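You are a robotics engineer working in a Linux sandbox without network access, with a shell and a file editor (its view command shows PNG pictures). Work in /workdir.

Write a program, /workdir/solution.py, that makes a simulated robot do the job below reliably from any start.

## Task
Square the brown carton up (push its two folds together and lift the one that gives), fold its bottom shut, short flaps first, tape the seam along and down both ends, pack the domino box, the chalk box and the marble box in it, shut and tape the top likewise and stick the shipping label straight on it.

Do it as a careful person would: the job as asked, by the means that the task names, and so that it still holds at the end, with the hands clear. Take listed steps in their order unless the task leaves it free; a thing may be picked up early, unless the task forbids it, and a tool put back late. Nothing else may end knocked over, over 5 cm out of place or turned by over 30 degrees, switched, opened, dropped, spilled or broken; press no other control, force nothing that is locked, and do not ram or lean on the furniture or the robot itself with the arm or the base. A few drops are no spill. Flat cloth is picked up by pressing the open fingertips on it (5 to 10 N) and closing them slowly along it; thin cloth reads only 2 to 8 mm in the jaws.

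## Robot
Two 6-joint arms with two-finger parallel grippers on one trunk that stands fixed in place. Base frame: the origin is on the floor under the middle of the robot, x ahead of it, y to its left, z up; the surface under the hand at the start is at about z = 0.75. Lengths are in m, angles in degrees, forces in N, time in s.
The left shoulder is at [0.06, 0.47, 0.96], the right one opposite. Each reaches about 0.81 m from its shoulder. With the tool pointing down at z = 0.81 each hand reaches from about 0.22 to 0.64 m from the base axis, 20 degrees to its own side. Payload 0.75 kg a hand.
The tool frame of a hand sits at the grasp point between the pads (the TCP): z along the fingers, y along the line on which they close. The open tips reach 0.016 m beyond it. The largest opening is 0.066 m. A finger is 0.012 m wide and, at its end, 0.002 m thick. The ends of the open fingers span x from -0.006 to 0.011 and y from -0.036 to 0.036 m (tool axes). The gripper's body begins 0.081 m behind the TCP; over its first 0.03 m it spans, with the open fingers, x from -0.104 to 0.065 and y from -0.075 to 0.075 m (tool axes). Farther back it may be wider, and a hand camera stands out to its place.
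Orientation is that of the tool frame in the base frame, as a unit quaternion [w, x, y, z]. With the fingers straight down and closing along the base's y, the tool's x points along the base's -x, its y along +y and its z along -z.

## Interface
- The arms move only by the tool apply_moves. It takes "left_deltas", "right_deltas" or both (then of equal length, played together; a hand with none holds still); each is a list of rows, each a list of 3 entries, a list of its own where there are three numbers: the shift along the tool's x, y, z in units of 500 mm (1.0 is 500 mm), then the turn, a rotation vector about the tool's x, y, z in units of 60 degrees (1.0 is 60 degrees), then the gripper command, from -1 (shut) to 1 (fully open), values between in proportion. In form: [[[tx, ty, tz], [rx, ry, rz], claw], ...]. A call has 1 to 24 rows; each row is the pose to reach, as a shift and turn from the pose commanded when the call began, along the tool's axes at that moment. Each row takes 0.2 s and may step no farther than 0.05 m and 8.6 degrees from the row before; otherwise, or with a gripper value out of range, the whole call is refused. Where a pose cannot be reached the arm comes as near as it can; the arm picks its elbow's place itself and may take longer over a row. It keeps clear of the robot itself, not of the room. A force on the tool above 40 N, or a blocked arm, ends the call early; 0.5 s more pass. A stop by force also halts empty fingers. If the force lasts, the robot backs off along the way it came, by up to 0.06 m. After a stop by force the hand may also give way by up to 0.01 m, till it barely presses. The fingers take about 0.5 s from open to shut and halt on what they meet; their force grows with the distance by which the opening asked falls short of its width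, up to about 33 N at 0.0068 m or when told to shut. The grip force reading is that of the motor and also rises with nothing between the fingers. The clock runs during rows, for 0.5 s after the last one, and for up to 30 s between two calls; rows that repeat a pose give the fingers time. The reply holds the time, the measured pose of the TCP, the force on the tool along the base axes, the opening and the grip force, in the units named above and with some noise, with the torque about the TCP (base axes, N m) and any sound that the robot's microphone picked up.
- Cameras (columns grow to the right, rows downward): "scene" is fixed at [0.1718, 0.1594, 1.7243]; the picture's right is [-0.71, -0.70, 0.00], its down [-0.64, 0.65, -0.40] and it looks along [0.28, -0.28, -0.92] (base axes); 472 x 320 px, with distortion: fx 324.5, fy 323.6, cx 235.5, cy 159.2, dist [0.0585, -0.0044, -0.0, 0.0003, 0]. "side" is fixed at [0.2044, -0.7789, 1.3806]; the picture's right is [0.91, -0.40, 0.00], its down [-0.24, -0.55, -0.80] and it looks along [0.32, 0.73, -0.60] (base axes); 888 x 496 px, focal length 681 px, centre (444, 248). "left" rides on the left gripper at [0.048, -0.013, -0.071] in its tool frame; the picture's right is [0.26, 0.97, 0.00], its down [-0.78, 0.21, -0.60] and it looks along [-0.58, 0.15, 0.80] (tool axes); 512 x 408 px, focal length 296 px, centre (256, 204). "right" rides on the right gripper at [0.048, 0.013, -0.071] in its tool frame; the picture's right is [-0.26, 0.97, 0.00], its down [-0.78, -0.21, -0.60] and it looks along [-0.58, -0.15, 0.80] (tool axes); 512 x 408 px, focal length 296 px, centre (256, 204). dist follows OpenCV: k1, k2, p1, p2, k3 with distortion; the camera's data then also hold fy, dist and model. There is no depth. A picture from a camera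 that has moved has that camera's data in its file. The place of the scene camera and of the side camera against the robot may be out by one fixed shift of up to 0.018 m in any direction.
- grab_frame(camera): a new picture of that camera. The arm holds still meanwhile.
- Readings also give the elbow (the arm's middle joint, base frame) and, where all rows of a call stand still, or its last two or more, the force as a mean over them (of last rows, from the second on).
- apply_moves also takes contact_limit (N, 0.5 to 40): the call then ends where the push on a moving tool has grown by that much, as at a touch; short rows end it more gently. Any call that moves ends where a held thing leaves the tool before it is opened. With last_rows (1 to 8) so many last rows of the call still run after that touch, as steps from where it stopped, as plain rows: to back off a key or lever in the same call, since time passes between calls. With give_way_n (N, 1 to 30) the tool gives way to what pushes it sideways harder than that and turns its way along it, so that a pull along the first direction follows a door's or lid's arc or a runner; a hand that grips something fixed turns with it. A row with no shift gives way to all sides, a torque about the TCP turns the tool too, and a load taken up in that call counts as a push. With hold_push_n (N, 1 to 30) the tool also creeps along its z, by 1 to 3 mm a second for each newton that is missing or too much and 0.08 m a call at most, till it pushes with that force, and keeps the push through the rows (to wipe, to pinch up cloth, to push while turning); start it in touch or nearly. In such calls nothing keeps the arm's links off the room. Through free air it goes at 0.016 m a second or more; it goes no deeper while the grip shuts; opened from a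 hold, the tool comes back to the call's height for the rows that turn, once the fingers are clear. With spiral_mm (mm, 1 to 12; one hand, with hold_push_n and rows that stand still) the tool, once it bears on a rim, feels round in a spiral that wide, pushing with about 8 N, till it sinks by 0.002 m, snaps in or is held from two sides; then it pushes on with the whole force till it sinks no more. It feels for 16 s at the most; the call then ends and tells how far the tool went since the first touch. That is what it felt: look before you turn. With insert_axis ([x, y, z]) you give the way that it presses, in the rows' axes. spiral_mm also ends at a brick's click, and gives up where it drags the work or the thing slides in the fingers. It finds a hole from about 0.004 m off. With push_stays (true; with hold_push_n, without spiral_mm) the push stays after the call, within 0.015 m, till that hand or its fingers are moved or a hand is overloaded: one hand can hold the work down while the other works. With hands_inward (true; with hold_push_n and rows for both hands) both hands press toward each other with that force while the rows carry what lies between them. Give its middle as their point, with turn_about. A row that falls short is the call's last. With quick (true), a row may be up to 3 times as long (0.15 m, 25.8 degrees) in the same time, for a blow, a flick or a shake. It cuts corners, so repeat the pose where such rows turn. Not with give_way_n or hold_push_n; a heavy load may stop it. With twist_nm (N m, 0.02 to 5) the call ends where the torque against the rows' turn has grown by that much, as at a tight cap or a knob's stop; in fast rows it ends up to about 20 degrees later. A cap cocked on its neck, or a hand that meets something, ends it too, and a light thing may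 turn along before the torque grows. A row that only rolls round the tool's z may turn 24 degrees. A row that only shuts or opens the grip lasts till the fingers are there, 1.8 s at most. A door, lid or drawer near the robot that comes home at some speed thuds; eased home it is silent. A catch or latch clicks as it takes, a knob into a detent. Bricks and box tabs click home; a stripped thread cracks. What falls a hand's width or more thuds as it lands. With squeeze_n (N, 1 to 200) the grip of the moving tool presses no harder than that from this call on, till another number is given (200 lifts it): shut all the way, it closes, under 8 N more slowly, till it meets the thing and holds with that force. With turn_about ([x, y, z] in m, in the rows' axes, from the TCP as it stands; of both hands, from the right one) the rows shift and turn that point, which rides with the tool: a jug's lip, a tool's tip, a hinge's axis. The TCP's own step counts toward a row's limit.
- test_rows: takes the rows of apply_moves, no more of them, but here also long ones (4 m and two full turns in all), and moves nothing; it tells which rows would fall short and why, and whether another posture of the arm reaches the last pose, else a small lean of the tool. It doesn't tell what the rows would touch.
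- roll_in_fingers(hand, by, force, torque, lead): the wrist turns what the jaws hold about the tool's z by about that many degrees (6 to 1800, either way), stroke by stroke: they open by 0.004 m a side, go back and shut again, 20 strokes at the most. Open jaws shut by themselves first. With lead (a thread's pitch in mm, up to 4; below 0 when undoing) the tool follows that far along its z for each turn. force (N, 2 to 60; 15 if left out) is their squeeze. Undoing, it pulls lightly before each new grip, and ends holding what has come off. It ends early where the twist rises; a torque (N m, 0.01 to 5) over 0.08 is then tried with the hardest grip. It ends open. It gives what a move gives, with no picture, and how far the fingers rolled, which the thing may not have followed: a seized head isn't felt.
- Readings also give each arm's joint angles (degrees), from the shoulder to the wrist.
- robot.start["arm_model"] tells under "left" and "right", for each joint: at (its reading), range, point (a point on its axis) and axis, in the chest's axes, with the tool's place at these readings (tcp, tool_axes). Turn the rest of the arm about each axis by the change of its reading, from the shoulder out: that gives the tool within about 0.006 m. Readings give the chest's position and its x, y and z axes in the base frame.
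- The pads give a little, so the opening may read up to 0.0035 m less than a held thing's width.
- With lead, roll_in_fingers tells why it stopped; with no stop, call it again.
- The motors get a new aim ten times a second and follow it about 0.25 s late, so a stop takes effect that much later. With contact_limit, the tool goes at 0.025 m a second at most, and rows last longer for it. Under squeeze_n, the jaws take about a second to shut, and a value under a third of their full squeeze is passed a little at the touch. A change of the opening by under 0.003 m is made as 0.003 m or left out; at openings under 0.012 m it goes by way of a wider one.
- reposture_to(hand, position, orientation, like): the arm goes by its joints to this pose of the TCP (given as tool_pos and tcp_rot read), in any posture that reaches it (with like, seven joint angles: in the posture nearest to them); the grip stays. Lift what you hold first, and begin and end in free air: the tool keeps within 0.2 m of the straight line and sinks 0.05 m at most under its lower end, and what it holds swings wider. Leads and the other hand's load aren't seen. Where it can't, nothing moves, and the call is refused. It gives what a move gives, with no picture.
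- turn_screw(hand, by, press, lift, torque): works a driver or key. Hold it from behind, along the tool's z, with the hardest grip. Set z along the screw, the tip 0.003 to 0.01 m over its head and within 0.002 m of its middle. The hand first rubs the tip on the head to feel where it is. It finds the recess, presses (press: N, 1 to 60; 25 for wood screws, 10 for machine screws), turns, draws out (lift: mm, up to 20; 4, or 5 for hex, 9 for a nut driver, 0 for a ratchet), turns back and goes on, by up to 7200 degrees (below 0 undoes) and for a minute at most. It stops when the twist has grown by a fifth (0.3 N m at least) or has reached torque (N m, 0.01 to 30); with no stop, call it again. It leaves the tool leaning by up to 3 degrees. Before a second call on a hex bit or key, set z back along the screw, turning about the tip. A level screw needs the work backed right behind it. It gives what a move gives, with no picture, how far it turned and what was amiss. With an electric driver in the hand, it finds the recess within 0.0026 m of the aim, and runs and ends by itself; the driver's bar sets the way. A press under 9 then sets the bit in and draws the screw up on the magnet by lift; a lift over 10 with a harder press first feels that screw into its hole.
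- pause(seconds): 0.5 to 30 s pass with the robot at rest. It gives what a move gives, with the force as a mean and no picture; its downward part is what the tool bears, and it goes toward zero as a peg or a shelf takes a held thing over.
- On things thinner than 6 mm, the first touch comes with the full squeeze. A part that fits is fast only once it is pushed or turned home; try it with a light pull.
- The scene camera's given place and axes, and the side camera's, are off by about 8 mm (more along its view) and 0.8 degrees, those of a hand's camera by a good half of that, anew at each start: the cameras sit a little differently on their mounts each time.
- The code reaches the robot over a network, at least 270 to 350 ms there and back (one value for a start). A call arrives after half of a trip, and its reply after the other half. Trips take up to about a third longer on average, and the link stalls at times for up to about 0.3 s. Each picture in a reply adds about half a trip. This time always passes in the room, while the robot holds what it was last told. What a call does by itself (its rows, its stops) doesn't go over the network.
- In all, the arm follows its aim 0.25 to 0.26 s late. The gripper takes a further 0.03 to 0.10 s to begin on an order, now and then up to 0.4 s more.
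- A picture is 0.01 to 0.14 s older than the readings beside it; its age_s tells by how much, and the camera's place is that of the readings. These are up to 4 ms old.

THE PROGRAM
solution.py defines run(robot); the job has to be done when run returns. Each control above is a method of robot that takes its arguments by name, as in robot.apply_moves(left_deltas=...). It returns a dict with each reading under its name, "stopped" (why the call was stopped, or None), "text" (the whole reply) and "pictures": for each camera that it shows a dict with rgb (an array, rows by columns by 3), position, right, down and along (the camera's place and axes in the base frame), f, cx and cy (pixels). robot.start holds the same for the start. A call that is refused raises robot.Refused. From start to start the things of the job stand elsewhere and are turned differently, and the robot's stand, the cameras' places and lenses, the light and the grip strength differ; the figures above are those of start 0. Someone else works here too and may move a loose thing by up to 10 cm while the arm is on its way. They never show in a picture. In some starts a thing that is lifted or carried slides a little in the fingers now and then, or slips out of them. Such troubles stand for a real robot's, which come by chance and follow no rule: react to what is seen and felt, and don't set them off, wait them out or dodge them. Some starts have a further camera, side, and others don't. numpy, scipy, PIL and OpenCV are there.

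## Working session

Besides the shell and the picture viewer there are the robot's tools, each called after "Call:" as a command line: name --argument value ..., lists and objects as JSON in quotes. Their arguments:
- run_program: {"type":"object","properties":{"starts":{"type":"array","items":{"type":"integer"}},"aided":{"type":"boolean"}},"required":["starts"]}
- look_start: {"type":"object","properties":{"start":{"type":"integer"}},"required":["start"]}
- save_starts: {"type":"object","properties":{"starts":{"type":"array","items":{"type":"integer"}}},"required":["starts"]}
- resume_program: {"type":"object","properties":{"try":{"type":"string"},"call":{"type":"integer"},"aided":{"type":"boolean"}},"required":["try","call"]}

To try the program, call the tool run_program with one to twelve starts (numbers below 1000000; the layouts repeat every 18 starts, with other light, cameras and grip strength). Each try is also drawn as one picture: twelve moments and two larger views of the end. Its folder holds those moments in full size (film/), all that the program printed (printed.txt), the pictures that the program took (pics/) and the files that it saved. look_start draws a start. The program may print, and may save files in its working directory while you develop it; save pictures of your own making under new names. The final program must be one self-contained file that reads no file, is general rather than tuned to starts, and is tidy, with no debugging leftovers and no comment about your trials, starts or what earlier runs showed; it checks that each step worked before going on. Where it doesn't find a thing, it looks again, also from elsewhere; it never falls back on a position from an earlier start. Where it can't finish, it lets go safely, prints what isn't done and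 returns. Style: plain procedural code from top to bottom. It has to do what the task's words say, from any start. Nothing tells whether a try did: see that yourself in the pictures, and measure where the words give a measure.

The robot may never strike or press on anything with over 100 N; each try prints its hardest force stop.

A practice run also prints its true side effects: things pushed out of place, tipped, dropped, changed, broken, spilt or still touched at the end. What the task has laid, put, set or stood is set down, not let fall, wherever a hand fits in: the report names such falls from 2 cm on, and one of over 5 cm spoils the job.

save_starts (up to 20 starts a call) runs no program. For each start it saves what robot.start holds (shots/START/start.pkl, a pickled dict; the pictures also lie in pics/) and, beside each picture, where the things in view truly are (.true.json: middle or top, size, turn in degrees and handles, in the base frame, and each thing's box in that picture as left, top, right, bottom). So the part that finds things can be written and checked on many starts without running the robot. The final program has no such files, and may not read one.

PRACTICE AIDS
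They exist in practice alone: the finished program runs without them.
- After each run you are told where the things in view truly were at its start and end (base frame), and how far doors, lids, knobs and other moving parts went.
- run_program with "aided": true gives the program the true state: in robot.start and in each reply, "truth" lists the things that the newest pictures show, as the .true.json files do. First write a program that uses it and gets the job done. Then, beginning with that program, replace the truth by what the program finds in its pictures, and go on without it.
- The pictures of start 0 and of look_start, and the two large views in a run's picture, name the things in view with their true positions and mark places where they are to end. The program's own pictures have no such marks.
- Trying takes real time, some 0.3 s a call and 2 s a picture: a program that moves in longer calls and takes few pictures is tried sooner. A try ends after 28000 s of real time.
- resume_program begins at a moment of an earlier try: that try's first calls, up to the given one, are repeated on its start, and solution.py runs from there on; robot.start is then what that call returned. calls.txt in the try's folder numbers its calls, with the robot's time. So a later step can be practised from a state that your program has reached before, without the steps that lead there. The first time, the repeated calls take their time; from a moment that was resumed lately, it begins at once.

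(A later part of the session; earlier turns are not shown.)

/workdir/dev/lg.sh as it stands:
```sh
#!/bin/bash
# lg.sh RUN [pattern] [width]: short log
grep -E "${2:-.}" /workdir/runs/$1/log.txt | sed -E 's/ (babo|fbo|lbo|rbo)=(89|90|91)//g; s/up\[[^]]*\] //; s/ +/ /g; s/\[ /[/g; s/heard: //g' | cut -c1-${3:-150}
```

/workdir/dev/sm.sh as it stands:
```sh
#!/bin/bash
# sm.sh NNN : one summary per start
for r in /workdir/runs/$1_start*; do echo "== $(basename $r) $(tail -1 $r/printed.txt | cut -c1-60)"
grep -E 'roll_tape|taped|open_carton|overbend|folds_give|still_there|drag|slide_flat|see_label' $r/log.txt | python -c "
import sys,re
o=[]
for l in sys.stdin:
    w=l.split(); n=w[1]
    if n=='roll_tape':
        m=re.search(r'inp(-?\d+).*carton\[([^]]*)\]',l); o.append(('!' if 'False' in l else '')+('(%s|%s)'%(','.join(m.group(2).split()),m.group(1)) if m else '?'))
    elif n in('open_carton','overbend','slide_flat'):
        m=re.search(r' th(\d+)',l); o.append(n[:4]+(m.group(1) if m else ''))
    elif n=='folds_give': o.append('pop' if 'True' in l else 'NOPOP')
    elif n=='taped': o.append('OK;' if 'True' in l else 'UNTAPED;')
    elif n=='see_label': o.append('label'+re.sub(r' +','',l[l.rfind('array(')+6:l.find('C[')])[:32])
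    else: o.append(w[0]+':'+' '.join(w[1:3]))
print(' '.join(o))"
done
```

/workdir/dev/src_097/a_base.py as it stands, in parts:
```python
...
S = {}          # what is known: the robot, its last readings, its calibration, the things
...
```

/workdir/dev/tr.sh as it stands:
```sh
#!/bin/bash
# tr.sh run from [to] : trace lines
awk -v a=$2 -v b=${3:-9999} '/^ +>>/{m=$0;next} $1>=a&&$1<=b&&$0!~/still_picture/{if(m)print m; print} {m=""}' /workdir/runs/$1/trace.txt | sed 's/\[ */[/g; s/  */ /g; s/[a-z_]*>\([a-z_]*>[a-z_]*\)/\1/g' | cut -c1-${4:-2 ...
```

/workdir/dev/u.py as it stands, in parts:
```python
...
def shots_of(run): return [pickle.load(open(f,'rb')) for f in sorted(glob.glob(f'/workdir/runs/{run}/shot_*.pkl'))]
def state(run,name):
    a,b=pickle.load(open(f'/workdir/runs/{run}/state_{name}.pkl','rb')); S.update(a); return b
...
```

Call:
run_program --starts '[31,36,37,40,41,42,43,25]' --aided true

```text
start 31: the program ran to its end; ended at 952 s after 412 calls; force stops 0; side effects: none; picture: runs/098_start31/film.png
truly, at the start (base frame, m): brown carton middle [0.401, -0.146, 0.752], turned -75.0 degrees; domino box middle [0.317, 0.08, 0.773], turned -92.0 degrees; brown carton inside top [0.358, -0.157, 0.828], turned -75.0 degrees; chalk box middle [0.407, 0.057, 0.77], turned -85.0 degrees; marble box middle [0.409, 0.168, 0.778], turned -81.0 degrees; shipping label middle [0.532, 0.086, 0.831], turned -89.0 degrees; black packing board middle [0.431, 0.118, 0.753], turned -89.0 degrees; label feeder middle [0.558, 0.086, 0.793], turned -89.0 degrees; brown carton left bottom flap middle [0.31, -0.133, 0.758], turned to 0.0 degrees (shut 90.0, open 0.0); brown carton front bottom flap middle [0.315, -0.168, 0.752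], turned to 0.0 degrees (shut 90.0, open 0.0); brown carton left wall middle [0.392, -0.112, 0.758], turned to 2.0 degrees (shut 90.0, open 0.0); brown carton back bottom flap middle [0.352, -0.313, 0.761], turned to 0.0 degrees (shut 90.0, open 0.0); brown carton left top flap middle [0.474, -0.091, 0.758], turned to 0.0 degrees (shut 90.0, open 0.0); brown carton back wall middle [0.438, -0.291, 0.761], turned to 178.0 degrees (shut 90.0, open 0.0); brown carton front top flap middle [0.487, -0.124, 0.752], turned to 0.0 degrees (shut 90.0, open 0.0); brown carton back top flap middle [0.524, -0.269, 0.761], turned to 0.0 degrees (shut 90.0, open 0.0)
truly, at the end (base frame, m): brown carton middle [0.307, -0.189, 0.876], turned 6.0 degrees; domino box middle [0.317, 0.08, 0.773], turned -92.0 degrees; brown carton inside top [0.298, -0.113, 0.921], turned 6.0 degrees; chalk box middle [0.407, 0.057, 0.77], turned -85.0 degrees; marble box middle [0.409, 0.168, 0.778], turned -81.0 degrees; shipping label middle [0.532, 0.086, 0.831], turned -89.0 degrees; brown carton front bottom flap middle [0.303, -0.151, 0.927], turned to 90.3 degrees (shut 90.0, open 0.0); brown carton left bottom flap middle [0.228, -0.122, 0.923], turned to 90.0 degrees (shut 90.0, open 0.0); brown carton front top flap middle [0.307, -0.19, 0.788], turned to -1.2 degrees (shut 90.0, open 0.0); brown carton left wall middle [0.19, -0.125, 0.876], turned to 88.1 degrees (shut 90.0, open 0.0); brown carton right bottom flap middle [0.374, -0.104, 0.923], turned to 90.0 degrees (shut 90.0, open 0.0); brown carton back bottom flap middle [0.299, -0.074, 0.927], turned to 90.3 degrees (shut 90.0, open 0.0); brown carton right wall middle [0.412, -0.101, 0.876], turned to 88.1 degrees (shut 90.0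, open 0.0); brown carton left top flap middle [0.19, -0.124, 0.792], turned to 1.3 degrees (shut 90.0, open 0.0); brown carton back wall middle [0.295, -0.036, 0.876], turned to 91.9 degrees (shut 90.0, open 0.0); green side board middle [0.428, -0.608, 0.753], turned -88.0 degrees
truly, parts that move: brown carton left bottom flap turns from 90 (shut) to 0 (open) degrees: 0 at the start, 0 to 109 on the way, 90 at the end; brown carton front bottom flap turns from 90 (shut) to 0 (open) degrees: 0 at the start, -1.5 to 90.4 on the way, 90.3 at the end; brown carton left wall turns from 90 (shut) to 0 (open) degrees: 2 at the start, 2 to 135 on the way, 88.1 at the end; brown carton back bottom flap turns from 90 (shut) to 0 (open) degrees: 0 at the start, -2.4 to 90.3 on the way, 90.3 at the end; brown carton left top flap turns from 90 (shut) to 0 (open) degrees: 0 at the start, 0 to 1.3 on the way, 1.3 at the end; brown carton back wall turns from 90 (shut) to 0 (open) degrees: 178 at the start, 45 to 178 on the way, 91.9 at the end; brown carton front top flap turns from 90 (shut) to 0 (open) degrees: 0 at the start, -2 to 6.5 on the way, -1.2 at the end; brown carton back top flap turns from 90 (shut) to 0 (open) degrees: 0 at the start, -3.7 to 2.9 on the way, 1.3 at the end
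FAILED Failed('the left hand does not bear on the carton as it should') [('close_bottom', 2245), ('close_end', 1941), ('tape_seam', 1929), ('lay_tape', 1889), ('press', 1645), ('set_on', 1640), ('check_bearing', 1632), ('check', 20)] 408
Not done: shutting and taping the bottom; packing the boxes; shutting and taping the top; sticking the label on. Reason: the left hand does not bear on the carton as it should.

start 36: the program ran to its end; ended at 1370 s after 603 calls; force stops 0; side effects: none; picture: runs/098_start36/film.png
truly, at the start (base frame, m): domino box middle [0.322, 0.154, 0.773], turned -97.0 degrees; brown carton inside top [0.402, -0.085, 0.828], turned -120.0 degrees; chalk box middle [0.41, 0.123, 0.77], turned -90.0 degrees; marble box middle [0.423, 0.232, 0.778], turned -86.0 degrees; shipping label middle [0.537, 0.139, 0.831], turned -94.0 degrees; brown carton back bottom flap middle [0.289, -0.193, 0.761], turned to 0.0 degrees (shut 90.0, open 0.0); brown carton back wall middle [0.366, -0.237, 0.761], turned to 178.0 degrees (shut 90.0, open 0.0); brown carton front bottom flap middle [0.363, -0.063, 0.752], turned to 0.0 degrees (shut 90.0, open 0.0); black packing board middle [0.439, 0.181, 0.753], turned -94.0 degrees; brown carton right bottom flap middle [0.275, -0.226, 0.754], turned to -0.0 degrees (shut 90.0, open 0.0); brown carton left bottom flap middle [0.384, -0.035, 0.758], turned to 0.0 degrees (shut 90.0, open 0.0); brown carton right wall middle [0.348, -0.268, 0.754], turned to 2.0 degrees (shut 90.0, open 0.0); brown carton left wall middle [0.458, -0.077, 0.758], turned to 2.0 degrees (shut 90.0, open 0.0); brown carton back top flap middle [0.443, -0.282, 0.761], turned to 0.0 degrees (shut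 90.0, open 0.0); label feeder middle [0.563, 0.137, 0.793], turned -94.0 degrees; brown carton front top flap middle [0.517, -0.151, 0.752], turned to 0.0 degrees (shut 90.0, open 0.0)
truly, at the end (base frame, m): brown carton middle [0.363, -0.233, 0.802], turned 153.0 degrees; domino box middle [0.367, -0.147, 0.774], turned 152.0 degrees; brown carton inside top [0.397, -0.165, 0.758], turned 153.0 degrees; chalk box middle [0.365, -0.147, 0.805], turned 153.0 degrees; marble box middle [0.459, -0.196, 0.78], turned 153.0 degrees; shipping label middle [0.403, -0.138, 0.855], turned -115.0 degrees; brown carton front top flap middle [0.38, -0.199, 0.853], turned to 90.2 degrees (shut 90.0, open 0.0); brown carton right top flap middle [0.329, -0.129, 0.849], turned to 89.9 degrees (shut 90.0, open 0.0); brown carton left top flap middle [0.46, -0.198, 0.849], turned to 89.9 degrees (shut 90.0, open 0.0); brown carton back top flap middle [0.409, -0.127, 0.853], turned to 90.2 degrees (shut 90.0, open 0.0); red tape gun middle [0.42, -0.525, 0.785], turned 11.0 degrees; brown carton front bottom flap middle [0.38, -0.199, 0.752], turned to 90.0 degrees (shut 90.0, open 0.0); brown carton right wall middle [0.295, -0.113, 0.802], turned to 87.5 degrees (shut 90.0, open 0.0); brown carton left wall middle [0.494, -0.214, 0.802], turned to 87.5 degrees (shut 90.0, open 0.0); green side board middle [0.414, -0.54, 0.753], turned -90.0 degrees; brown carton right bottom flap middle [0.329, -0.129, 0.755], turned to 89.7 degrees (shut 90.0, open 0.0)
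truly, parts that move: brown carton back bottom flap turns from 90 (shut) to 0 (open) degrees: 0 at the start, -1.9 to 90.3 on the way, 90 at the end; brown carton back wall turns from 90 (shut) to 0 (open) degrees: 178 at the start, 45 to 178 on the way, 92.5 at the end; brown carton front bottom flap turns from 90 (shut) to 0 (open) degrees: 0 at the start, -1.5 to 90.3 on the way, 90 at the end; brown carton right bottom flap turns from 90 (shut) to 0 (open) degrees: -0 at the start, -0 to 108.5 on the way, 89.7 at the end; brown carton left bottom flap turns from 90 (shut) to 0 (open) degrees: 0 at the start, 0 to 97.7 on the way, 89.7 at the end; brown carton right wall turns from 90 (shut) to 0 (open) degrees: 2 at the start, 2 to 135 on the way, 87.5 at the end; brown carton left wall turns from 90 (shut) to 0 (open) degrees: 2 at the start, 2 to 135 on the way, 87.5 at the end; brown carton back top flap turns from 90 (shut) to 0 (open) degrees: 0 at the start, -58.9 to 90.3 on the way, 90.2 at the end
The carton is packed, taped and labelled.

start 37: the program ran to its end; ended at 1308 s after 586 calls; force stops 0; side effects: none; picture: runs/098_start37/film.png
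truly, at the start (base frame, m): brown carton middle [0.362, -0.008, 0.752], turned -90.0 degrees; domino box middle [0.273, 0.247, 0.773], turned -98.0 degrees; brown carton inside top [0.317, -0.008, 0.828], turned -90.0 degrees; chalk box middle [0.361, 0.214, 0.77], turned -91.0 degrees; marble box middle [0.375, 0.323, 0.778], turned -87.0 degrees; shipping label middle [0.487, 0.228, 0.831], turned -95.0 degrees; brown carton left wall middle [0.362, 0.027, 0.758], turned to 2.0 degrees (shut 90.0, open 0.0); brown carton left bottom flap middle [0.277, 0.027, 0.758], turned to 0.0 degrees (shut 90.0, open 0.0); brown carton front bottom flap middle [0.273, -0.009, 0.752], turned to 0.0 degrees (shut 90.0, open 0.0); brown carton left top flap middle [0.447, 0.027, 0.758], turned to 0.0 degrees (shut 90.0, open 0.0); brown carton front top flap middle [0.451, -0.008, 0.752], turned to 0.0 degrees (shut 90.0, open 0.0); brown carton back wall middle [0.363, -0.158, 0.761], turned to 178.0 degrees (shut 90.0, open 0.0); brown carton back bottom flap middle [0.274, -0.158, 0.761], turned to 0.0 degrees (shut 90.0, open 0.0); brown carton back top flap middle [0.452, -0.158, 0.761], turned to 0.0 degrees (shut 90.0, open 0.0); black packing board middle [0.391, 0.271, 0.753], turned -95.0 degrees; label feeder middle [0.513, 0.226, 0.793], turned -95.0 degrees
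truly, at the end (base frame, m): brown carton middle [0.42, -0.08, 0.802], turned -21.0 degrees; domino box middle [0.362, -0.138, 0.774], turned 160.0 degrees; brown carton inside top [0.393, -0.152, 0.758], turned -21.0 degrees; chalk box middle [0.356, -0.138, 0.805], turned -20.0 degrees; marble box middle [0.458, -0.176, 0.78], turned -21.0 degrees; shipping label middle [0.4, -0.123, 0.855], turned -108.0 degrees; brown carton back top flap middle [0.375, -0.187, 0.853], turned to 90.2 degrees (shut 90.0, open 0.0); red tape gun middle [0.372, -0.387, 0.785], turned 8.0 degrees; brown carton back wall middle [0.362, -0.223, 0.802], turned to 88.5 degrees (shut 90.0, open 0.0); green side board middle [0.359, -0.403, 0.753], turned -90.0 degrees; brown carton left top flap middle [0.321, -0.127, 0.849], turned to 89.9 degrees (shut 90.0, open 0.0); black packing board middle [0.391, 0.271, 0.753], turned -95.0 degrees; brown carton right top flap middle [0.46, -0.176, 0.849], turned to 89.9 degrees (shut 90.0, open 0.0); brown carton front top flap middle [0.406, -0.116, 0.853], turned to 90.3 degrees (shut 90.0, open 0.0); brown carton left wall middle [0.286, -0.113, 0.802], turned to 91.5 degrees (shut 90.0, open 0.0); brown carton back bottom flap middle [0.375, -0.187, 0.752], turned to 90.0 degrees (shut 90.0, open 0.0)
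truly, parts that move: brown carton left wall turns from 90 (shut) to 0 (open) degrees: 2 at the start, 2 to 135 on the way, 91.5 at the end; brown carton left bottom flap turns from 90 (shut) to 0 (open) degrees: 0 at the start, 0 to 107.8 on the way, 89.7 at the end; brown carton front bottom flap turns from 90 (shut) to 0 (open) degrees: 0 at the start, 0 to 90.3 on the way, 90 at the end; brown carton left top flap turns from 90 (shut) to 0 (open) degrees: 0 at the start, 0 to 104.8 on the way, 89.9 at the end; brown carton front top flap turns from 90 (shut) to 0 (open) degrees: 0 at the start, -53.9 to 90.3 on the way, 90.3 at the end; brown carton back wall turns from 90 (shut) to 0 (open) degrees: 178 at the start, 45 to 178 on the way, 88.5 at the end; brown carton back bottom flap turns from 90 (shut) to 0 (open) degrees: 0 at the start, -1.9 to 90.3 on the way, 90 at the end; brown carton back top flap turns from 90 (shut) to 0 (open) degrees: 0 at the start, -63.1 to 90.3 on the way, 90.2 at the end
The carton is packed, taped and labelled.

start 40: the program ran to its end; ended at 1334 s after 602 calls; force stops 0; side effects: none; picture: runs/098_start40/film.png
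truly, at the start (base frame, m): brown carton middle [0.46, -0.139, 0.752], turned -122.0 degrees; domino box middle [0.402, 0.13, 0.773], turned -86.0 degrees; brown carton inside top [0.422, -0.116, 0.828], turned -122.0 degrees; chalk box middle [0.494, 0.117, 0.77], turned -79.0 degrees; marble box middle [0.486, 0.226, 0.778], turned -75.0 degrees; shipping label middle [0.615, 0.157, 0.831], turned -83.0 degrees; brown carton back bottom flap middle [0.305, -0.22, 0.761], turned to 0.0 degrees (shut 90.0, open 0.0); brown carton front bottom flap middle [0.384, -0.092, 0.752], turned to 0.0 degrees (shut 90.0, open 0.0); brown carton left bottom flap middle [0.406, -0.065, 0.758], turned to 0.0 degrees (shut 90.0, open 0.0); brown carton right bottom flap middle [0.29, -0.252, 0.754], turned to -0.0 degrees (shut 90.0, open 0.0); brown carton back wall middle [0.381, -0.267, 0.761], turned to 178.0 degrees (shut 90.0, open 0.0); brown carton left wall middle [0.478, -0.109, 0.758], turned to 2.0 degrees (shut 90.0, open 0.0); brown carton right wall middle [0.362, -0.297, 0.754], turned to 2.0 degrees (shut 90.0, open 0.0); black packing board middle [0.512, 0.179, 0.753], turned -83.0 degrees; brown carton back top flap middle [0.456, -0.313, 0.761], turned to 0.0 degrees (shut 90.0, open 0.0); brown carton front top flap middle [0.535, -0.186, 0.752], turned to 0.0 degrees (shut 90.0, open 0.0)
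truly, at the end (base frame, m): brown carton middle [0.35, -0.241, 0.802], turned 152.0 degrees; domino box middle [0.355, -0.156, 0.774], turned 152.0 degrees; brown carton inside top [0.386, -0.174, 0.758], turned 152.0 degrees; chalk box middle [0.352, -0.156, 0.805], turned -28.0 degrees; marble box middle [0.448, -0.207, 0.78], turned -118.0 degrees; shipping label middle [0.395, -0.144, 0.855], turned -117.0 degrees; brown carton front top flap middle [0.368, -0.208, 0.853], turned to 90.2 degrees (shut 90.0, open 0.0); brown carton right top flap middle [0.32, -0.137, 0.849], turned to 89.9 degrees (shut 90.0, open 0.0); brown carton left top flap middle [0.449, -0.208, 0.849], turned to 89.9 degrees (shut 90.0, open 0.0); brown carton back top flap middle [0.401, -0.138, 0.853], turned to 90.2 degrees (shut 90.0, open 0.0); brown carton front bottom flap middle [0.368, -0.208, 0.752], turned to 90.0 degrees (shut 90.0, open 0.0); brown carton right wall middle [0.286, -0.12, 0.802], turned to 88.5 degrees (shut 90.0, open 0.0); brown carton left wall middle [0.483, -0.225, 0.802], turned to 88.5 degrees (shut 90.0, open 0.0); brown carton right bottom flap middle [0.32, -0.137, 0.755], turned to 89.7 degrees (shut 90.0, open 0.0); brown carton left bottom flap middle [0.449, -0.208, 0.755], turned to 89.7 degrees (shut 90.0, open 0.0); red tape gun middle [0.475, -0.551, 0.785], turned 11.0 degrees
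truly, parts that move: brown carton back bottom flap turns from 90 (shut) to 0 (open) degrees: 0 at the start, -3.1 to 90.3 on the way, 90 at the end; brown carton front bottom flap turns from 90 (shut) to 0 (open) degrees: 0 at the start, -1.4 to 90.3 on the way, 90 at the end; brown carton left bottom flap turns from 90 (shut) to 0 (open) degrees: 0 at the start, 0 to 110.9 on the way, 89.7 at the end; brown carton right bottom flap turns from 90 (shut) to 0 (open) degrees: -0 at the start, -0 to 99.8 on the way, 89.7 at the end; brown carton back wall turns from 90 (shut) to 0 (open) degrees: 178 at the start, 45 to 178 on the way, 91.5 at the end; brown carton left wall turns from 90 (shut) to 0 (open) degrees: 2 at the start, 2 to 135 on the way, 88.5 at the end; brown carton right wall turns from 90 (shut) to 0 (open) degrees: 2 at the start, 2 to 135 on the way, 88.5 at the end; brown carton back top flap turns from 90 (shut) to 0 (open) degrees: 0 at the start, -58.4 to 90.3 on the way, 90.2 at the end
The carton is packed, taped and labelled.

start 41: the program ran to its end; ended at 139 s after 70 calls; force stops 0; side effects: none; picture: runs/098_start41/film.png
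truly, at the start (base frame, m): brown carton middle [0.494, -0.171, 0.752], turned -60.0 degrees; domino box middle [0.432, 0.07, 0.773], turned -87.0 degrees; brown carton inside top [0.455, -0.193, 0.828], turned -60.0 degrees; chalk box middle [0.524, 0.055, 0.77], turned -80.0 degrees; marble box middle [0.517, 0.164, 0.778], turned -76.0 degrees; shipping label middle [0.645, 0.093, 0.831], turned -84.0 degrees; brown carton left bottom flap middle [0.403, -0.183, 0.758], turned to 0.0 degrees (shut 90.0, open 0.0); brown carton front bottom flap middle [0.417, -0.215, 0.752], turned to 0.0 degrees (shut 90.0, open 0.0); brown carton left wall middle [0.477, -0.14, 0.758], turned to 2.0 degrees (shut 90.0, open 0.0); brown carton back bottom flap middle [0.492, -0.345, 0.761], turned to 0.0 degrees (shut 90.0, open 0.0); brown carton back wall middle [0.569, -0.301, 0.761], turned to 178.0 degrees (shut 90.0, open 0.0); brown carton left top flap middle [0.55, -0.098, 0.758], turned to 0.0 degrees (shut 90.0, open 0.0); brown carton front top flap middle [0.571, -0.127, 0.752], turned to 0.0 degrees (shut 90.0, open 0.0); brown carton back top flap middle [0.646, -0.256, 0.761], turned to 0.0 degrees (shut 90.0, open 0.0); black packing board middle [0.542, 0.117, 0.753], turned -84.0 degrees
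truly, at the end (base frame, m): domino box middle [0.432, 0.07, 0.773], turned -87.0 degrees; brown carton inside top [0.455, -0.193, 0.828], turned -60.0 degrees; chalk box middle [0.524, 0.055, 0.77], turned -80.0 degrees; marble box middle [0.517, 0.164, 0.778], turned -76.0 degrees; shipping label middle [0.645, 0.093, 0.831], turned -84.0 degrees; brown carton back bottom flap middle [0.492, -0.345, 0.761], turned to 0.0 degrees (shut 90.0, open 0.0); brown carton front bottom flap middle [0.417, -0.215, 0.752], turned to 0.0 degrees (shut 90.0, open 0.0); brown carton left bottom flap middle [0.403, -0.183, 0.758], turned to 0.0 degrees (shut 90.0, open 0.0); brown carton right bottom flap middle [0.513, -0.374, 0.754], turned to -0.0 degrees (shut 90.0, open 0.0); brown carton back wall middle [0.569, -0.301, 0.761], turned to 178.0 degrees (shut 90.0, open 0.0); brown carton left wall middle [0.477, -0.14, 0.758], turned to 2.0 degrees (shut 90.0, open 0.0); black packing board middle [0.542, 0.117, 0.753], turned -84.0 degrees; red tape gun middle [0.526, -0.65, 0.785], turned 10.0 degrees
truly, parts that move: brown carton left bottom flap turns from 90 (shut) to 0 (open) degrees: 0 at the start, 0 to 0 on the way, 0 at the end; brown carton front bottom flap turns from 90 (shut) to 0 (open) degrees: 0 at the start, 0 to 0 on the way, 0 at the end; brown carton left wall turns from 90 (shut) to 0 (open) degrees: 2 at the start, 2 to 2 on the way, 2 at the end; brown carton back bottom flap turns from 90 (shut) to 0 (open) degrees: 0 at the start, 0 to 0 on the way, 0 at the end; brown carton back wall turns from 90 (shut) to 0 (open) degrees: 178 at the start, 178 to 178 on the way, 178 at the end; brown carton left top flap turns from 90 (shut) to 0 (open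) degrees: 0 at the start, 0 to 0 on the way, 0 at the end; brown carton front top flap turns from 90 (shut) to 0 (open) degrees: 0 at the start, 0 to 0 on the way, 0 at the end; brown carton back top flap turns from 90 (shut) to 0 (open) degrees: 0 at the start, 0 to 0 on the way, 0 at the end
FAILED Failed('the label was not found') [('survey', 1106), ('find', 1078)] 68
Not done: finding the things; squaring the carton up; shutting and taping the bottom; packing the boxes; shutting and taping the top; sticking the label on. Reason: the label was not found.

start 42: the program ran to its end; ended at 1200 s after 536 calls; force stops 0; side effects: none; picture: runs/098_start42/film.png
truly, at the start (base frame, m): brown carton middle [0.438, -0.065, 0.752], turned -86.0 degrees; domino box middle [0.583, 0.37, 0.773], turned 103.0 degrees; brown carton inside top [0.393, -0.068, 0.828], turned -86.0 degrees; chalk box middle [0.489, 0.37, 0.77], turned 110.0 degrees; marble box middle [0.514, 0.262, 0.778], turned 114.0 degrees; shipping label middle [0.375, 0.312, 0.831], turned 106.0 degrees; brown carton left bottom flap middle [0.351, -0.036, 0.758], turned to 0.0 degrees (shut 90.0, open 0.0); brown carton front bottom flap middle [0.349, -0.071, 0.752], turned to 0.0 degrees (shut 90.0, open 0.0); brown carton left wall middle [0.435, -0.03, 0.758], turned to 2.0 degrees (shut 90.0, open 0.0); brown carton back bottom flap middle [0.36, -0.221, 0.761], turned to 0.0 degrees (shut 90.0, open 0.0); brown carton left top flap middle [0.52, -0.024, 0.758], turned to 0.0 degrees (shut 90.0, open 0.0); brown carton back wall middle [0.448, -0.215, 0.761], turned to 178.0 degrees (shut 90.0, open 0.0); label feeder middle [0.35, 0.305, 0.793], turned 106.0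 degrees; brown carton front top flap middle [0.526, -0.059, 0.752], turned to 0.0 degrees (shut 90.0, open 0.0); brown carton back top flap middle [0.537, -0.209, 0.761], turned to 0.0 degrees (shut 90.0, open 0.0); black packing board middle [0.481, 0.305, 0.753], turned 106.0 degrees
truly, at the end (base frame, m): brown carton middle [0.359, -0.236, 0.802], turned 156.0 degrees; domino box middle [0.359, -0.152, 0.774], turned 157.0 degrees; brown carton inside top [0.39, -0.166, 0.758], turned 156.0 degrees; chalk box middle [0.356, -0.151, 0.805], turned -24.0 degrees; marble box middle [0.455, -0.195, 0.78], turned 66.0 degrees; shipping label middle [0.363, 0.305, 0.831], turned 86.0 degrees; label feeder middle [0.35, 0.305, 0.793], turned 105.0 degrees; brown carton front top flap middle [0.375, -0.201, 0.853], turned to 90.2 degrees (shut 90.0, open 0.0); brown carton right top flap middle [0.321, -0.134, 0.849], turned to 90.0 degrees (shut 90.0, open 0.0); red tape gun middle [0.431, -0.459, 0.785], turned 13.0 degrees; brown carton left top flap middle [0.454, -0.196, 0.849], turned to 90.0 degrees (shut 90.0, open 0.0); green side board middle [0.421, -0.474, 0.753], turned -86.0 degrees; brown carton back top flap middle [0.4, -0.128, 0.853], turned to 90.3 degrees (shut 90.0, open 0.0); brown carton front bottom flap middle [0.375, -0.201, 0.752], turned to 90.0 degrees (shut 90.0, open 0.0); brown carton right wall middle [0.285, -0.12, 0.802], turned to 87.4 degrees (shut 90.0, open 0.0); black packing board middle [0.481, 0.305, 0.753], turned 106.0 degrees
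truly, parts that move: brown carton left bottom flap turns from 90 (shut) to 0 (open) degrees: 0 at the start, 0 to 102.5 on the way, 89.7 at the end; brown carton front bottom flap turns from 90 (shut) to 0 (open) degrees: 0 at the start, -1.5 to 90.3 on the way, 90 at the end; brown carton left wall turns from 90 (shut) to 0 (open) degrees: 2 at the start, 2 to 135 on the way, 87.4 at the end; brown carton back bottom flap turns from 90 (shut) to 0 (open) degrees: 0 at the start, -1.7 to 90.3 on the way, 90 at the end; brown carton left top flap turns from 90 (shut) to 0 (open) degrees: 0 at the start, 0 to 104 on the way, 90 at the end; brown carton back wall turns from 90 (shut) to 0 (open) degrees: 178 at the start, 45 to 178 on the way, 92.6 at the end; brown carton front top flap turns from 90 (shut) to 0 (open) degrees: 0 at the start, -67.4 to 90.3 on the way, 90.2 at the end; brown carton back top flap turns from 90 (shut) to 0 (open) degrees: 0 at the start, -62.1 to 90.3 on the way, 90.3 at the end
FAILED Failed('the left arm has no room or no reach') [('stick_label', 2226), ('take_label', 2188), ('reach_for', 1171), ('choose', 649)] 533
Not done: sticking the label on. Reason: the left arm has no room or no reach.

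start 43: the program ran to its end; ended at 1320 s after 590 calls; force stops 0; side effects: none; picture: runs/098_start43/film.png
truly, at the start (base frame, m): brown carton middle [0.47, -0.075, 0.752], turned -90.0 degrees; domino box middle [0.349, 0.155, 0.773], turned -93.0 degrees; brown carton inside top [0.425, -0.075, 0.828], turned -90.0 degrees; chalk box middle [0.439, 0.13, 0.77], turned -86.0 degrees; marble box middle [0.444, 0.24, 0.778], turned -82.0 degrees; shipping label middle [0.564, 0.155, 0.831], turned -90.0 degrees; brown carton front bottom flap middle [0.381, -0.075, 0.752], turned to 0.0 degrees (shut 90.0, open 0.0); brown carton left bottom flap middle [0.385, -0.04, 0.758], turned to 0.0 degrees (shut 90.0, open 0.0); brown carton back bottom flap middle [0.381, -0.225, 0.761], turned to 0.0 degrees (shut 90.0, open 0.0); black packing board middle [0.464, 0.19, 0.753], turned -90.0 degrees; brown carton left wall middle [0.47, -0.04, 0.758], turned to 2.0 degrees (shut 90.0, open 0.0); brown carton right bottom flap middle [0.385, -0.26, 0.754], turned to -0.0 degrees (shut 90.0, open 0.0); brown carton back wall middle [0.47, -0.225, 0.761], turned to 178.0 degrees (shut 90.0, open 0.0); label feeder middle [0.59, 0.155, 0.793], turned -90.0 degrees; brown carton right wall middle [0.47, -0.26, 0.754], turned to 2.0 degrees (shut 90.0, open 0.0); brown carton left top flap middle [0.555, -0.04, 0.758], turned to 0.0 degrees (shut 90.0, open 0.0)
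truly, at the end (base frame, m): brown carton middle [0.367, -0.232, 0.802], turned 159.0 degrees; domino box middle [0.366, -0.147, 0.774], turned -21.0 degrees; brown carton inside top [0.395, -0.16, 0.758], turned 159.0 degrees; chalk box middle [0.361, -0.146, 0.805], turned 159.0 degrees; marble box middle [0.461, -0.186, 0.78], turned 159.0 degrees; shipping label middle [0.405, -0.129, 0.855], turned -110.0 degrees; brown carton front top flap middle [0.381, -0.196, 0.853], turned to 90.2 degrees (shut 90.0, open 0.0); brown carton right top flap middle [0.325, -0.132, 0.849], turned to 89.9 degrees (shut 90.0, open 0.0); brown carton left top flap middle [0.462, -0.187, 0.849], turned to 89.9 degrees (shut 90.0, open 0.0); brown carton back top flap middle [0.406, -0.123, 0.853], turned to 90.2 degrees (shut 90.0, open 0.0); brown carton right wall middle [0.289, -0.119, 0.802], turned to 88.6 degrees (shut 90.0, open 0.0); brown carton front bottom flap middle [0.381, -0.196, 0.752], turned to 90.0 degrees (shut 90.0, open 0.0); red tape gun middle [0.483, -0.473, 0.785], turned 10.0 degrees; green side board middle [0.464, -0.49, 0.753], turned -90.0 degrees; brown carton left wall middle [0.498, -0.2, 0.802], turned to 88.6 degrees (shut 90.0, open 0.0); brown carton right bottom flap middle [0.325, -0.132, 0.755], turned to 89.7 degrees (shut 90.0, open 0.0)
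truly, parts that move: brown carton front bottom flap turns from 90 (shut) to 0 (open) degrees: 0 at the start, -1.5 to 90.3 on the way, 90 at the end; brown carton left bottom flap turns from 90 (shut) to 0 (open) degrees: 0 at the start, 0 to 100.8 on the way, 89.7 at the end; brown carton back bottom flap turns from 90 (shut) to 0 (open) degrees: 0 at the start, -2 to 90.3 on the way, 90 at the end; brown carton left wall turns from 90 (shut) to 0 (open) degrees: 2 at the start, 2 to 135 on the way, 88.6 at the end; brown carton right bottom flap turns from 90 (shut) to 0 (open) degrees: -0 at the start, -0 to 103.4 on the way, 89.7 at the end; brown carton back wall turns from 90 (shut) to 0 (open) degrees: 178 at the start, 45 to 178 on the way, 91.4 at the end; brown carton right wall turns from 90 (shut) to 0 (open) degrees: 2 at the start, 2 to 135 on the way, 88.6 at the end; brown carton left top flap turns from 90 (shut) to 0 (open) degrees: 0 at the start, -0.4 to 104.2 on the way, 89.9 at the end
The carton is packed, taped and labelled.

start 25: the program ran to its end; ended at 1400 s after 605 calls; force stops 0; side effects: none; picture: runs/098_start25/film.png
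truly, at the start (base frame, m): brown carton middle [0.47, -0.075, 0.752], turned -90.0 degrees; domino box middle [0.349, 0.155, 0.773], turned -93.0 degrees; brown carton inside top [0.425, -0.075, 0.828], turned -90.0 degrees; chalk box middle [0.439, 0.13, 0.77], turned -86.0 degrees; marble box middle [0.444, 0.24, 0.778], turned -82.0 degrees; shipping label middle [0.564, 0.155, 0.831], turned -90.0 degrees; black packing board middle [0.464, 0.19, 0.753], turned -90.0 degrees; brown carton left bottom flap middle [0.385, -0.04, 0.758], turned to 0.0 degrees (shut 90.0, open 0.0); brown carton front bottom flap middle [0.381, -0.075, 0.752], turned to 0.0 degrees (shut 90.0, open 0.0); label feeder middle [0.59, 0.155, 0.793], turned -90.0 degrees; brown carton left wall middle [0.47, -0.04, 0.758], turned to 2.0 degrees (shut 90.0, open 0.0); brown carton back bottom flap middle [0.381, -0.225, 0.761], turned to 0.0 degrees (shut 90.0, open 0.0); brown carton back wall middle [0.47, -0.225, 0.761], turned to 178.0 degrees (shut 90.0, open 0.0); brown carton left top flap middle [0.555, -0.04, 0.758], turned to 0.0 degrees (shut 90.0, open 0.0); brown carton front top flap middle [0.559, -0.075, 0.752], turned to 0.0 degrees (shut 90.0, open 0.0); brown carton back top flap middle [0.559, -0.225, 0.761], turned to 0.0 degrees (shut 90.0, open 0.0)
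truly, at the end (base frame, m): brown carton middle [0.369, -0.232, 0.802], turned 157.0 degrees; domino box middle [0.368, -0.146, 0.774], turned -23.0 degrees; brown carton inside top [0.398, -0.161, 0.758], turned 157.0 degrees; chalk box middle [0.365, -0.146, 0.805], turned -22.0 degrees; marble box middle [0.465, -0.189, 0.78], turned -113.0 degrees; shipping label middle [0.407, -0.128, 0.855], turned -110.0 degrees; brown carton front top flap middle [0.384, -0.196, 0.853], turned to 90.2 degrees (shut 90.0, open 0.0); brown carton right top flap middle [0.328, -0.13, 0.849], turned to 89.9 degrees (shut 90.0, open 0.0); brown carton left top flap middle [0.463, -0.189, 0.849], turned to 89.9 degrees (shut 90.0, open 0.0); brown carton back top flap middle [0.407, -0.123, 0.853], turned to 90.2 degrees (shut 90.0, open 0.0); brown carton right wall middle [0.292, -0.116, 0.802], turned to 87.5 degrees (shut 90.0, open 0.0); brown carton front bottom flap middle [0.384, -0.196, 0.752], turned to 90.0 degrees (shut 90.0, open 0.0); red tape gun middle [0.476, -0.474, 0.785], turned 11.0 degrees; green side board middle [0.464, -0.49, 0.753], turned -90.0 degrees; brown carton left wall middle [0.499, -0.202, 0.802], turned to 87.5 degrees (shut 90.0, open 0.0); black packing board middle [0.464, 0.19, 0.753], turned -90.0 degrees
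truly, parts that move: brown carton left bottom flap turns from 90 (shut) to 0 (open) degrees: 0 at the start, 0 to 101.4 on the way, 89.7 at the end; brown carton front bottom flap turns from 90 (shut) to 0 (open) degrees: 0 at the start, -1.5 to 90.3 on the way, 90 at the end; brown carton left wall turns from 90 (shut) to 0 (open) degrees: 2 at the start, 2 to 135 on the way, 87.5 at the end; brown carton back bottom flap turns from 90 (shut) to 0 (open) degrees: 0 at the start, -1.8 to 90.3 on the way, 90 at the end; brown carton back wall turns from 90 (shut) to 0 (open) degrees: 178 at the start, 45 to 178 on the way, 92.5 at the end; brown carton left top flap turns from 90 (shut) to 0 (open) degrees: 0 at the start, 0 to 104.5 on the way, 89.9 at the end; brown carton front top flap turns from 90 (shut) to 0 (open) degrees: 0 at the start, -64.7 to 90.3 on the way, 90.2 at the end; brown carton back top flap turns from 90 (shut) to 0 (open) degrees: 0 at the start, -59.3 to 90.3 on the way, 90.2 at the end
The carton is packed, taped and labelled.
```

```bash
cd /workdir; bash dev/sm.sh 098; bash dev/lg.sh 098_start31 'see_gun|tape_shown' 150
```

```text
== 098_start25 The carton is packed, taped and labelled.
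slid2 pop open76 over93 (-126,-14,26|-21) (-29,3,65|-0) (93,4,63|-3) (127,8,-6|18) OK; (-127,1,25|-14) (-31,3,65|-1) (93,3,64|-2) (127,7,-8|16) OK; label[-6.,29.,132.]),-113.0,28,[0.911 label[2.,33.,53.]),-110.0,0,[0.854,0.
== 098_start31 Not done: shutting and taping the bottom; packing the boxes;
pop open74 over92 113:still_there carton (-126,-7,26|-19) (-77,2,64|-11) (53,0,64|-12) !(126,5,-20|25) UNTAPED; 263:still_there gun (-125,-12,30|-19) (-74,-7,64|-10) (54,-11,65|-11) !(128,1,-14|24) UNTAPED; 351:still_there gun !(-126,-20,30|-22) (-126,-9,17|-18) (-127,-5,39|-20)
== 098_start36 The carton is packed, taped and labelled.
slid2 pop open80 over93 (-126,5,27|-8) (-33,5,65|-1) (85,0,65|-5) (126,-3,-8|9) OK; 326:still_there domino (-127,3,31|-9) (-32,2,65|-2) (95,1,64|-2) (128,-9,-5|8) OK; label[-5.,34.,134.]),-118.0,28,[0.913 label[4.,26.,53.]),-115.0,0,[0.855,0.
== 098_start37 The carton is packed, taped and labelled.
pop open84 over93 (-126,3,32|-9) (-31,5,65|-1) (91,2,64|-2) (128,-4,-4|10) OK; 398:still_there marble (-126,0,28|-9) (-30,4,65|-1) (95,3,63|-2) (127,-1,-7|9) OK; label[-3.,30.,130.]),-110.0,28,[0.909 label[2.,30.,53.]),-108.0,0,[0.855,0.
== 098_start40 The carton is packed, taped and labelled.
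slid2 pop open76 over93 (-126,-1,31|-6) (-32,3,65|-0) (91,4,64|-1) (125,4,-8|10) OK; (-125,0,31|-7) (-29,1,65|-0) (98,0,63|-0) (126,7,-5|8) OK; label[-5.,30.,134.]),-118.0,28,[0.912 label[4.,30.,53.]),-117.0,0,[0.855,0.
== 098_start41 Not done: finding the things; squaring the carton up; shutti

== 098_start42 Not done: sticking the label on. Reason: the left arm has no
pop open77 over93 (-127,-5,25|-13) (-34,0,65|-0) (83,-1,64|-4) (126,-1,-9|16) OK; 394:still_there marble (-127,0,25|-15) (-29,-2,65|0) (89,-2,65|-3) (127,2,-12|16) OK; 533:still_there label
== 098_start43 The carton is packed, taped and labelled.
slid2 pop open76 over93 (-126,-1,27|-8) (-40,6,65|-1) (80,4,65|-5) (125,7,-13|12) OK; (-127,2,27|-10) (-33,1,65|-1) (94,5,64|-2) (127,9,-8|11) OK; label[-6.,30.,129.]),-111.0,28,[0.908 label[0.,33.,53.]),-110.0,0,[0.855,0.
189 see_gun [187.6 34.5 -10.4] piv -2.3 G piv-5 inp1 tool[188 29 -20] carton[-155 17 128]
198 see_gun [181.3 34.5 -5.8] piv -2.6 G piv-1 inp1 tool[197 30 -7] carton[-129 6 77]
244 tape_shown [0, -2, 0]
247 tape_shown [61, 60, 59]
247 tape_shown [54, 62, 63, 64, 64, 65, 65, 46, 47, 47, 47, 48, 48, 46, 47, 46, 46, 44, 45, 47, -1]
278 see_gun [187.6 34.5 -11. ] piv -2.6 G piv-6 inp1 tool[187 29 -23] carton[-157 11 131]
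287 see_gun [180.2 34.5 -3.9] piv -2.6 G piv-1 inp1 tool[197 30 -9] carton[-132 2 80]
331 tape_shown [1, 1, 0]
334 tape_shown [60, 57, 57]
334 tape_shown [45, 61, 62, 63, 63, 65, 65, 65, 49, 47, 48, 49, 49, 49, 47, 47, 45, 43, 44, 48, 11]
366 see_gun [184.3 34.5 -15.1] piv -3.6 G piv-7 inp0 tool[186 27 -30] carton[-160 -3 133]
376 see_gun [182.3 34.5 -10. ] piv -3.0 G piv-1 inp-0 tool[199 27 -11] carton[-152 -1 53]
385 see_gun [182.2 34.5 -8.1] piv -2.2 G piv1 inp-1 tool[208 25 -6] carton[-136 -1 68]grep: /workdir/runs/098_start41/log.txt: No such file or directory
```

```bash
cd /workdir && python - <<'EOF'
exec(open('/workdir/dev/u.py').read())
last=None
for s in shots_of('098_start42'):
    t=(s['truth'] or {}).get('shipping label')
    if t:
        c=(tuple(t['centre']),t['yaw'],t['tilt'])
        if c!=last: print(s['n'],c,s['things'].get('label')); last=c
        ln=s['n']
D=state('098_start42','failed'); print(S['things']['label'])
EOF
cat runs/098_start42/marks.txt | tr '\n' ';'; bash dev/tr.sh 098_start42 520 536 130
```

```text
5 ((0.375, 0.312, 0.831), 106.0, 0) None
335 ((0.363, 0.305, 0.831), 86.0, 0) [  0.3739   0.3175   0.7573 197.415 ]
[  0.3627   0.3101   0.7583 177.0494]
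survey1 38 t 51 cpu 21;square_up1 100 t 226 cpu 39;stand_carton1 120 t 273 cpu 42;stand_on_flaps1 120 t 273 cpu 42;fold_short_flaps1 128 t 297 cpu 43;fold_long_flaps1 162 t 368 cpu 43;take_gun1 178 t 413 cpu 45;put_gun_back1 220 t 516 cpu 47;close_end1 232 t 541 cpu 50;stand_carton2 272 t 626 cpu 57;turn_over1 272 t 626 cpu 57;pack1 394 t 877 cpu 74;stand_carton3 411 t 905 cpu 77;fold_short_flaps2 419 t 929 cpu 78;fold_long_flaps2 454 t 1002 cpu 78;take_gun2 470 t 1045 cpu 80;put_gun_back2 512 t 1149 cpu 82;close_end2 524 t 1173 cpu 84;failed 533 t 1188 cpu 86;522 t=1171 close_top>gclose_end>tape_seamg>tapedlook>travel R [549 -313 936] e[-1 -1 0] F[-8 1 1] g65.8 | C[387 -165 802] y-23.8 u
525 t=1179 stick_label>take_labelreach_for>travel L [460 346 884] e[1 0 0] F[-9 2 -1] g34.7 | C[387 -165 802] y-23.8 up[0 90 0] th
528 t=1184 stick_label>take_labelreach_for>gstill_there>findlook>travel L [426 291 1068] e[-1 0 0] F[9 -1 3] g65.8 | C[387 -165 80
531 t=1187 stick_label>take_labelreach_for>gstill_there>findlook>travel L [403 291 1021] e[1 -1 1] F[7 -2 2] g65.8 | C[387 -165 80
534 t=1193 park>travel L [278 368 1006] e[1 0 0] F[5 -2 2] g65.8 | C[387 -165 802] y-23.8 up[0 90 0] th87 bat=90 fbo=90 ft=90 lbo=
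535 t=1195 let_go>lift_off R [550 -313 996] e[0 -2 -1] F[-1 0 -5] g65.8 | C[387 -165 802] y-23.8 up[0 90 0] th87 bat=90 fbo=90 ft=
536 t=1200 park>travel R [279 -368 1006] e[1 0 0] F[6 2 3] g65.8 | C[387 -165 802] y-23.8 up[0 90 0] th87 bat=90 fbo=90 ft=90 lbo=
```

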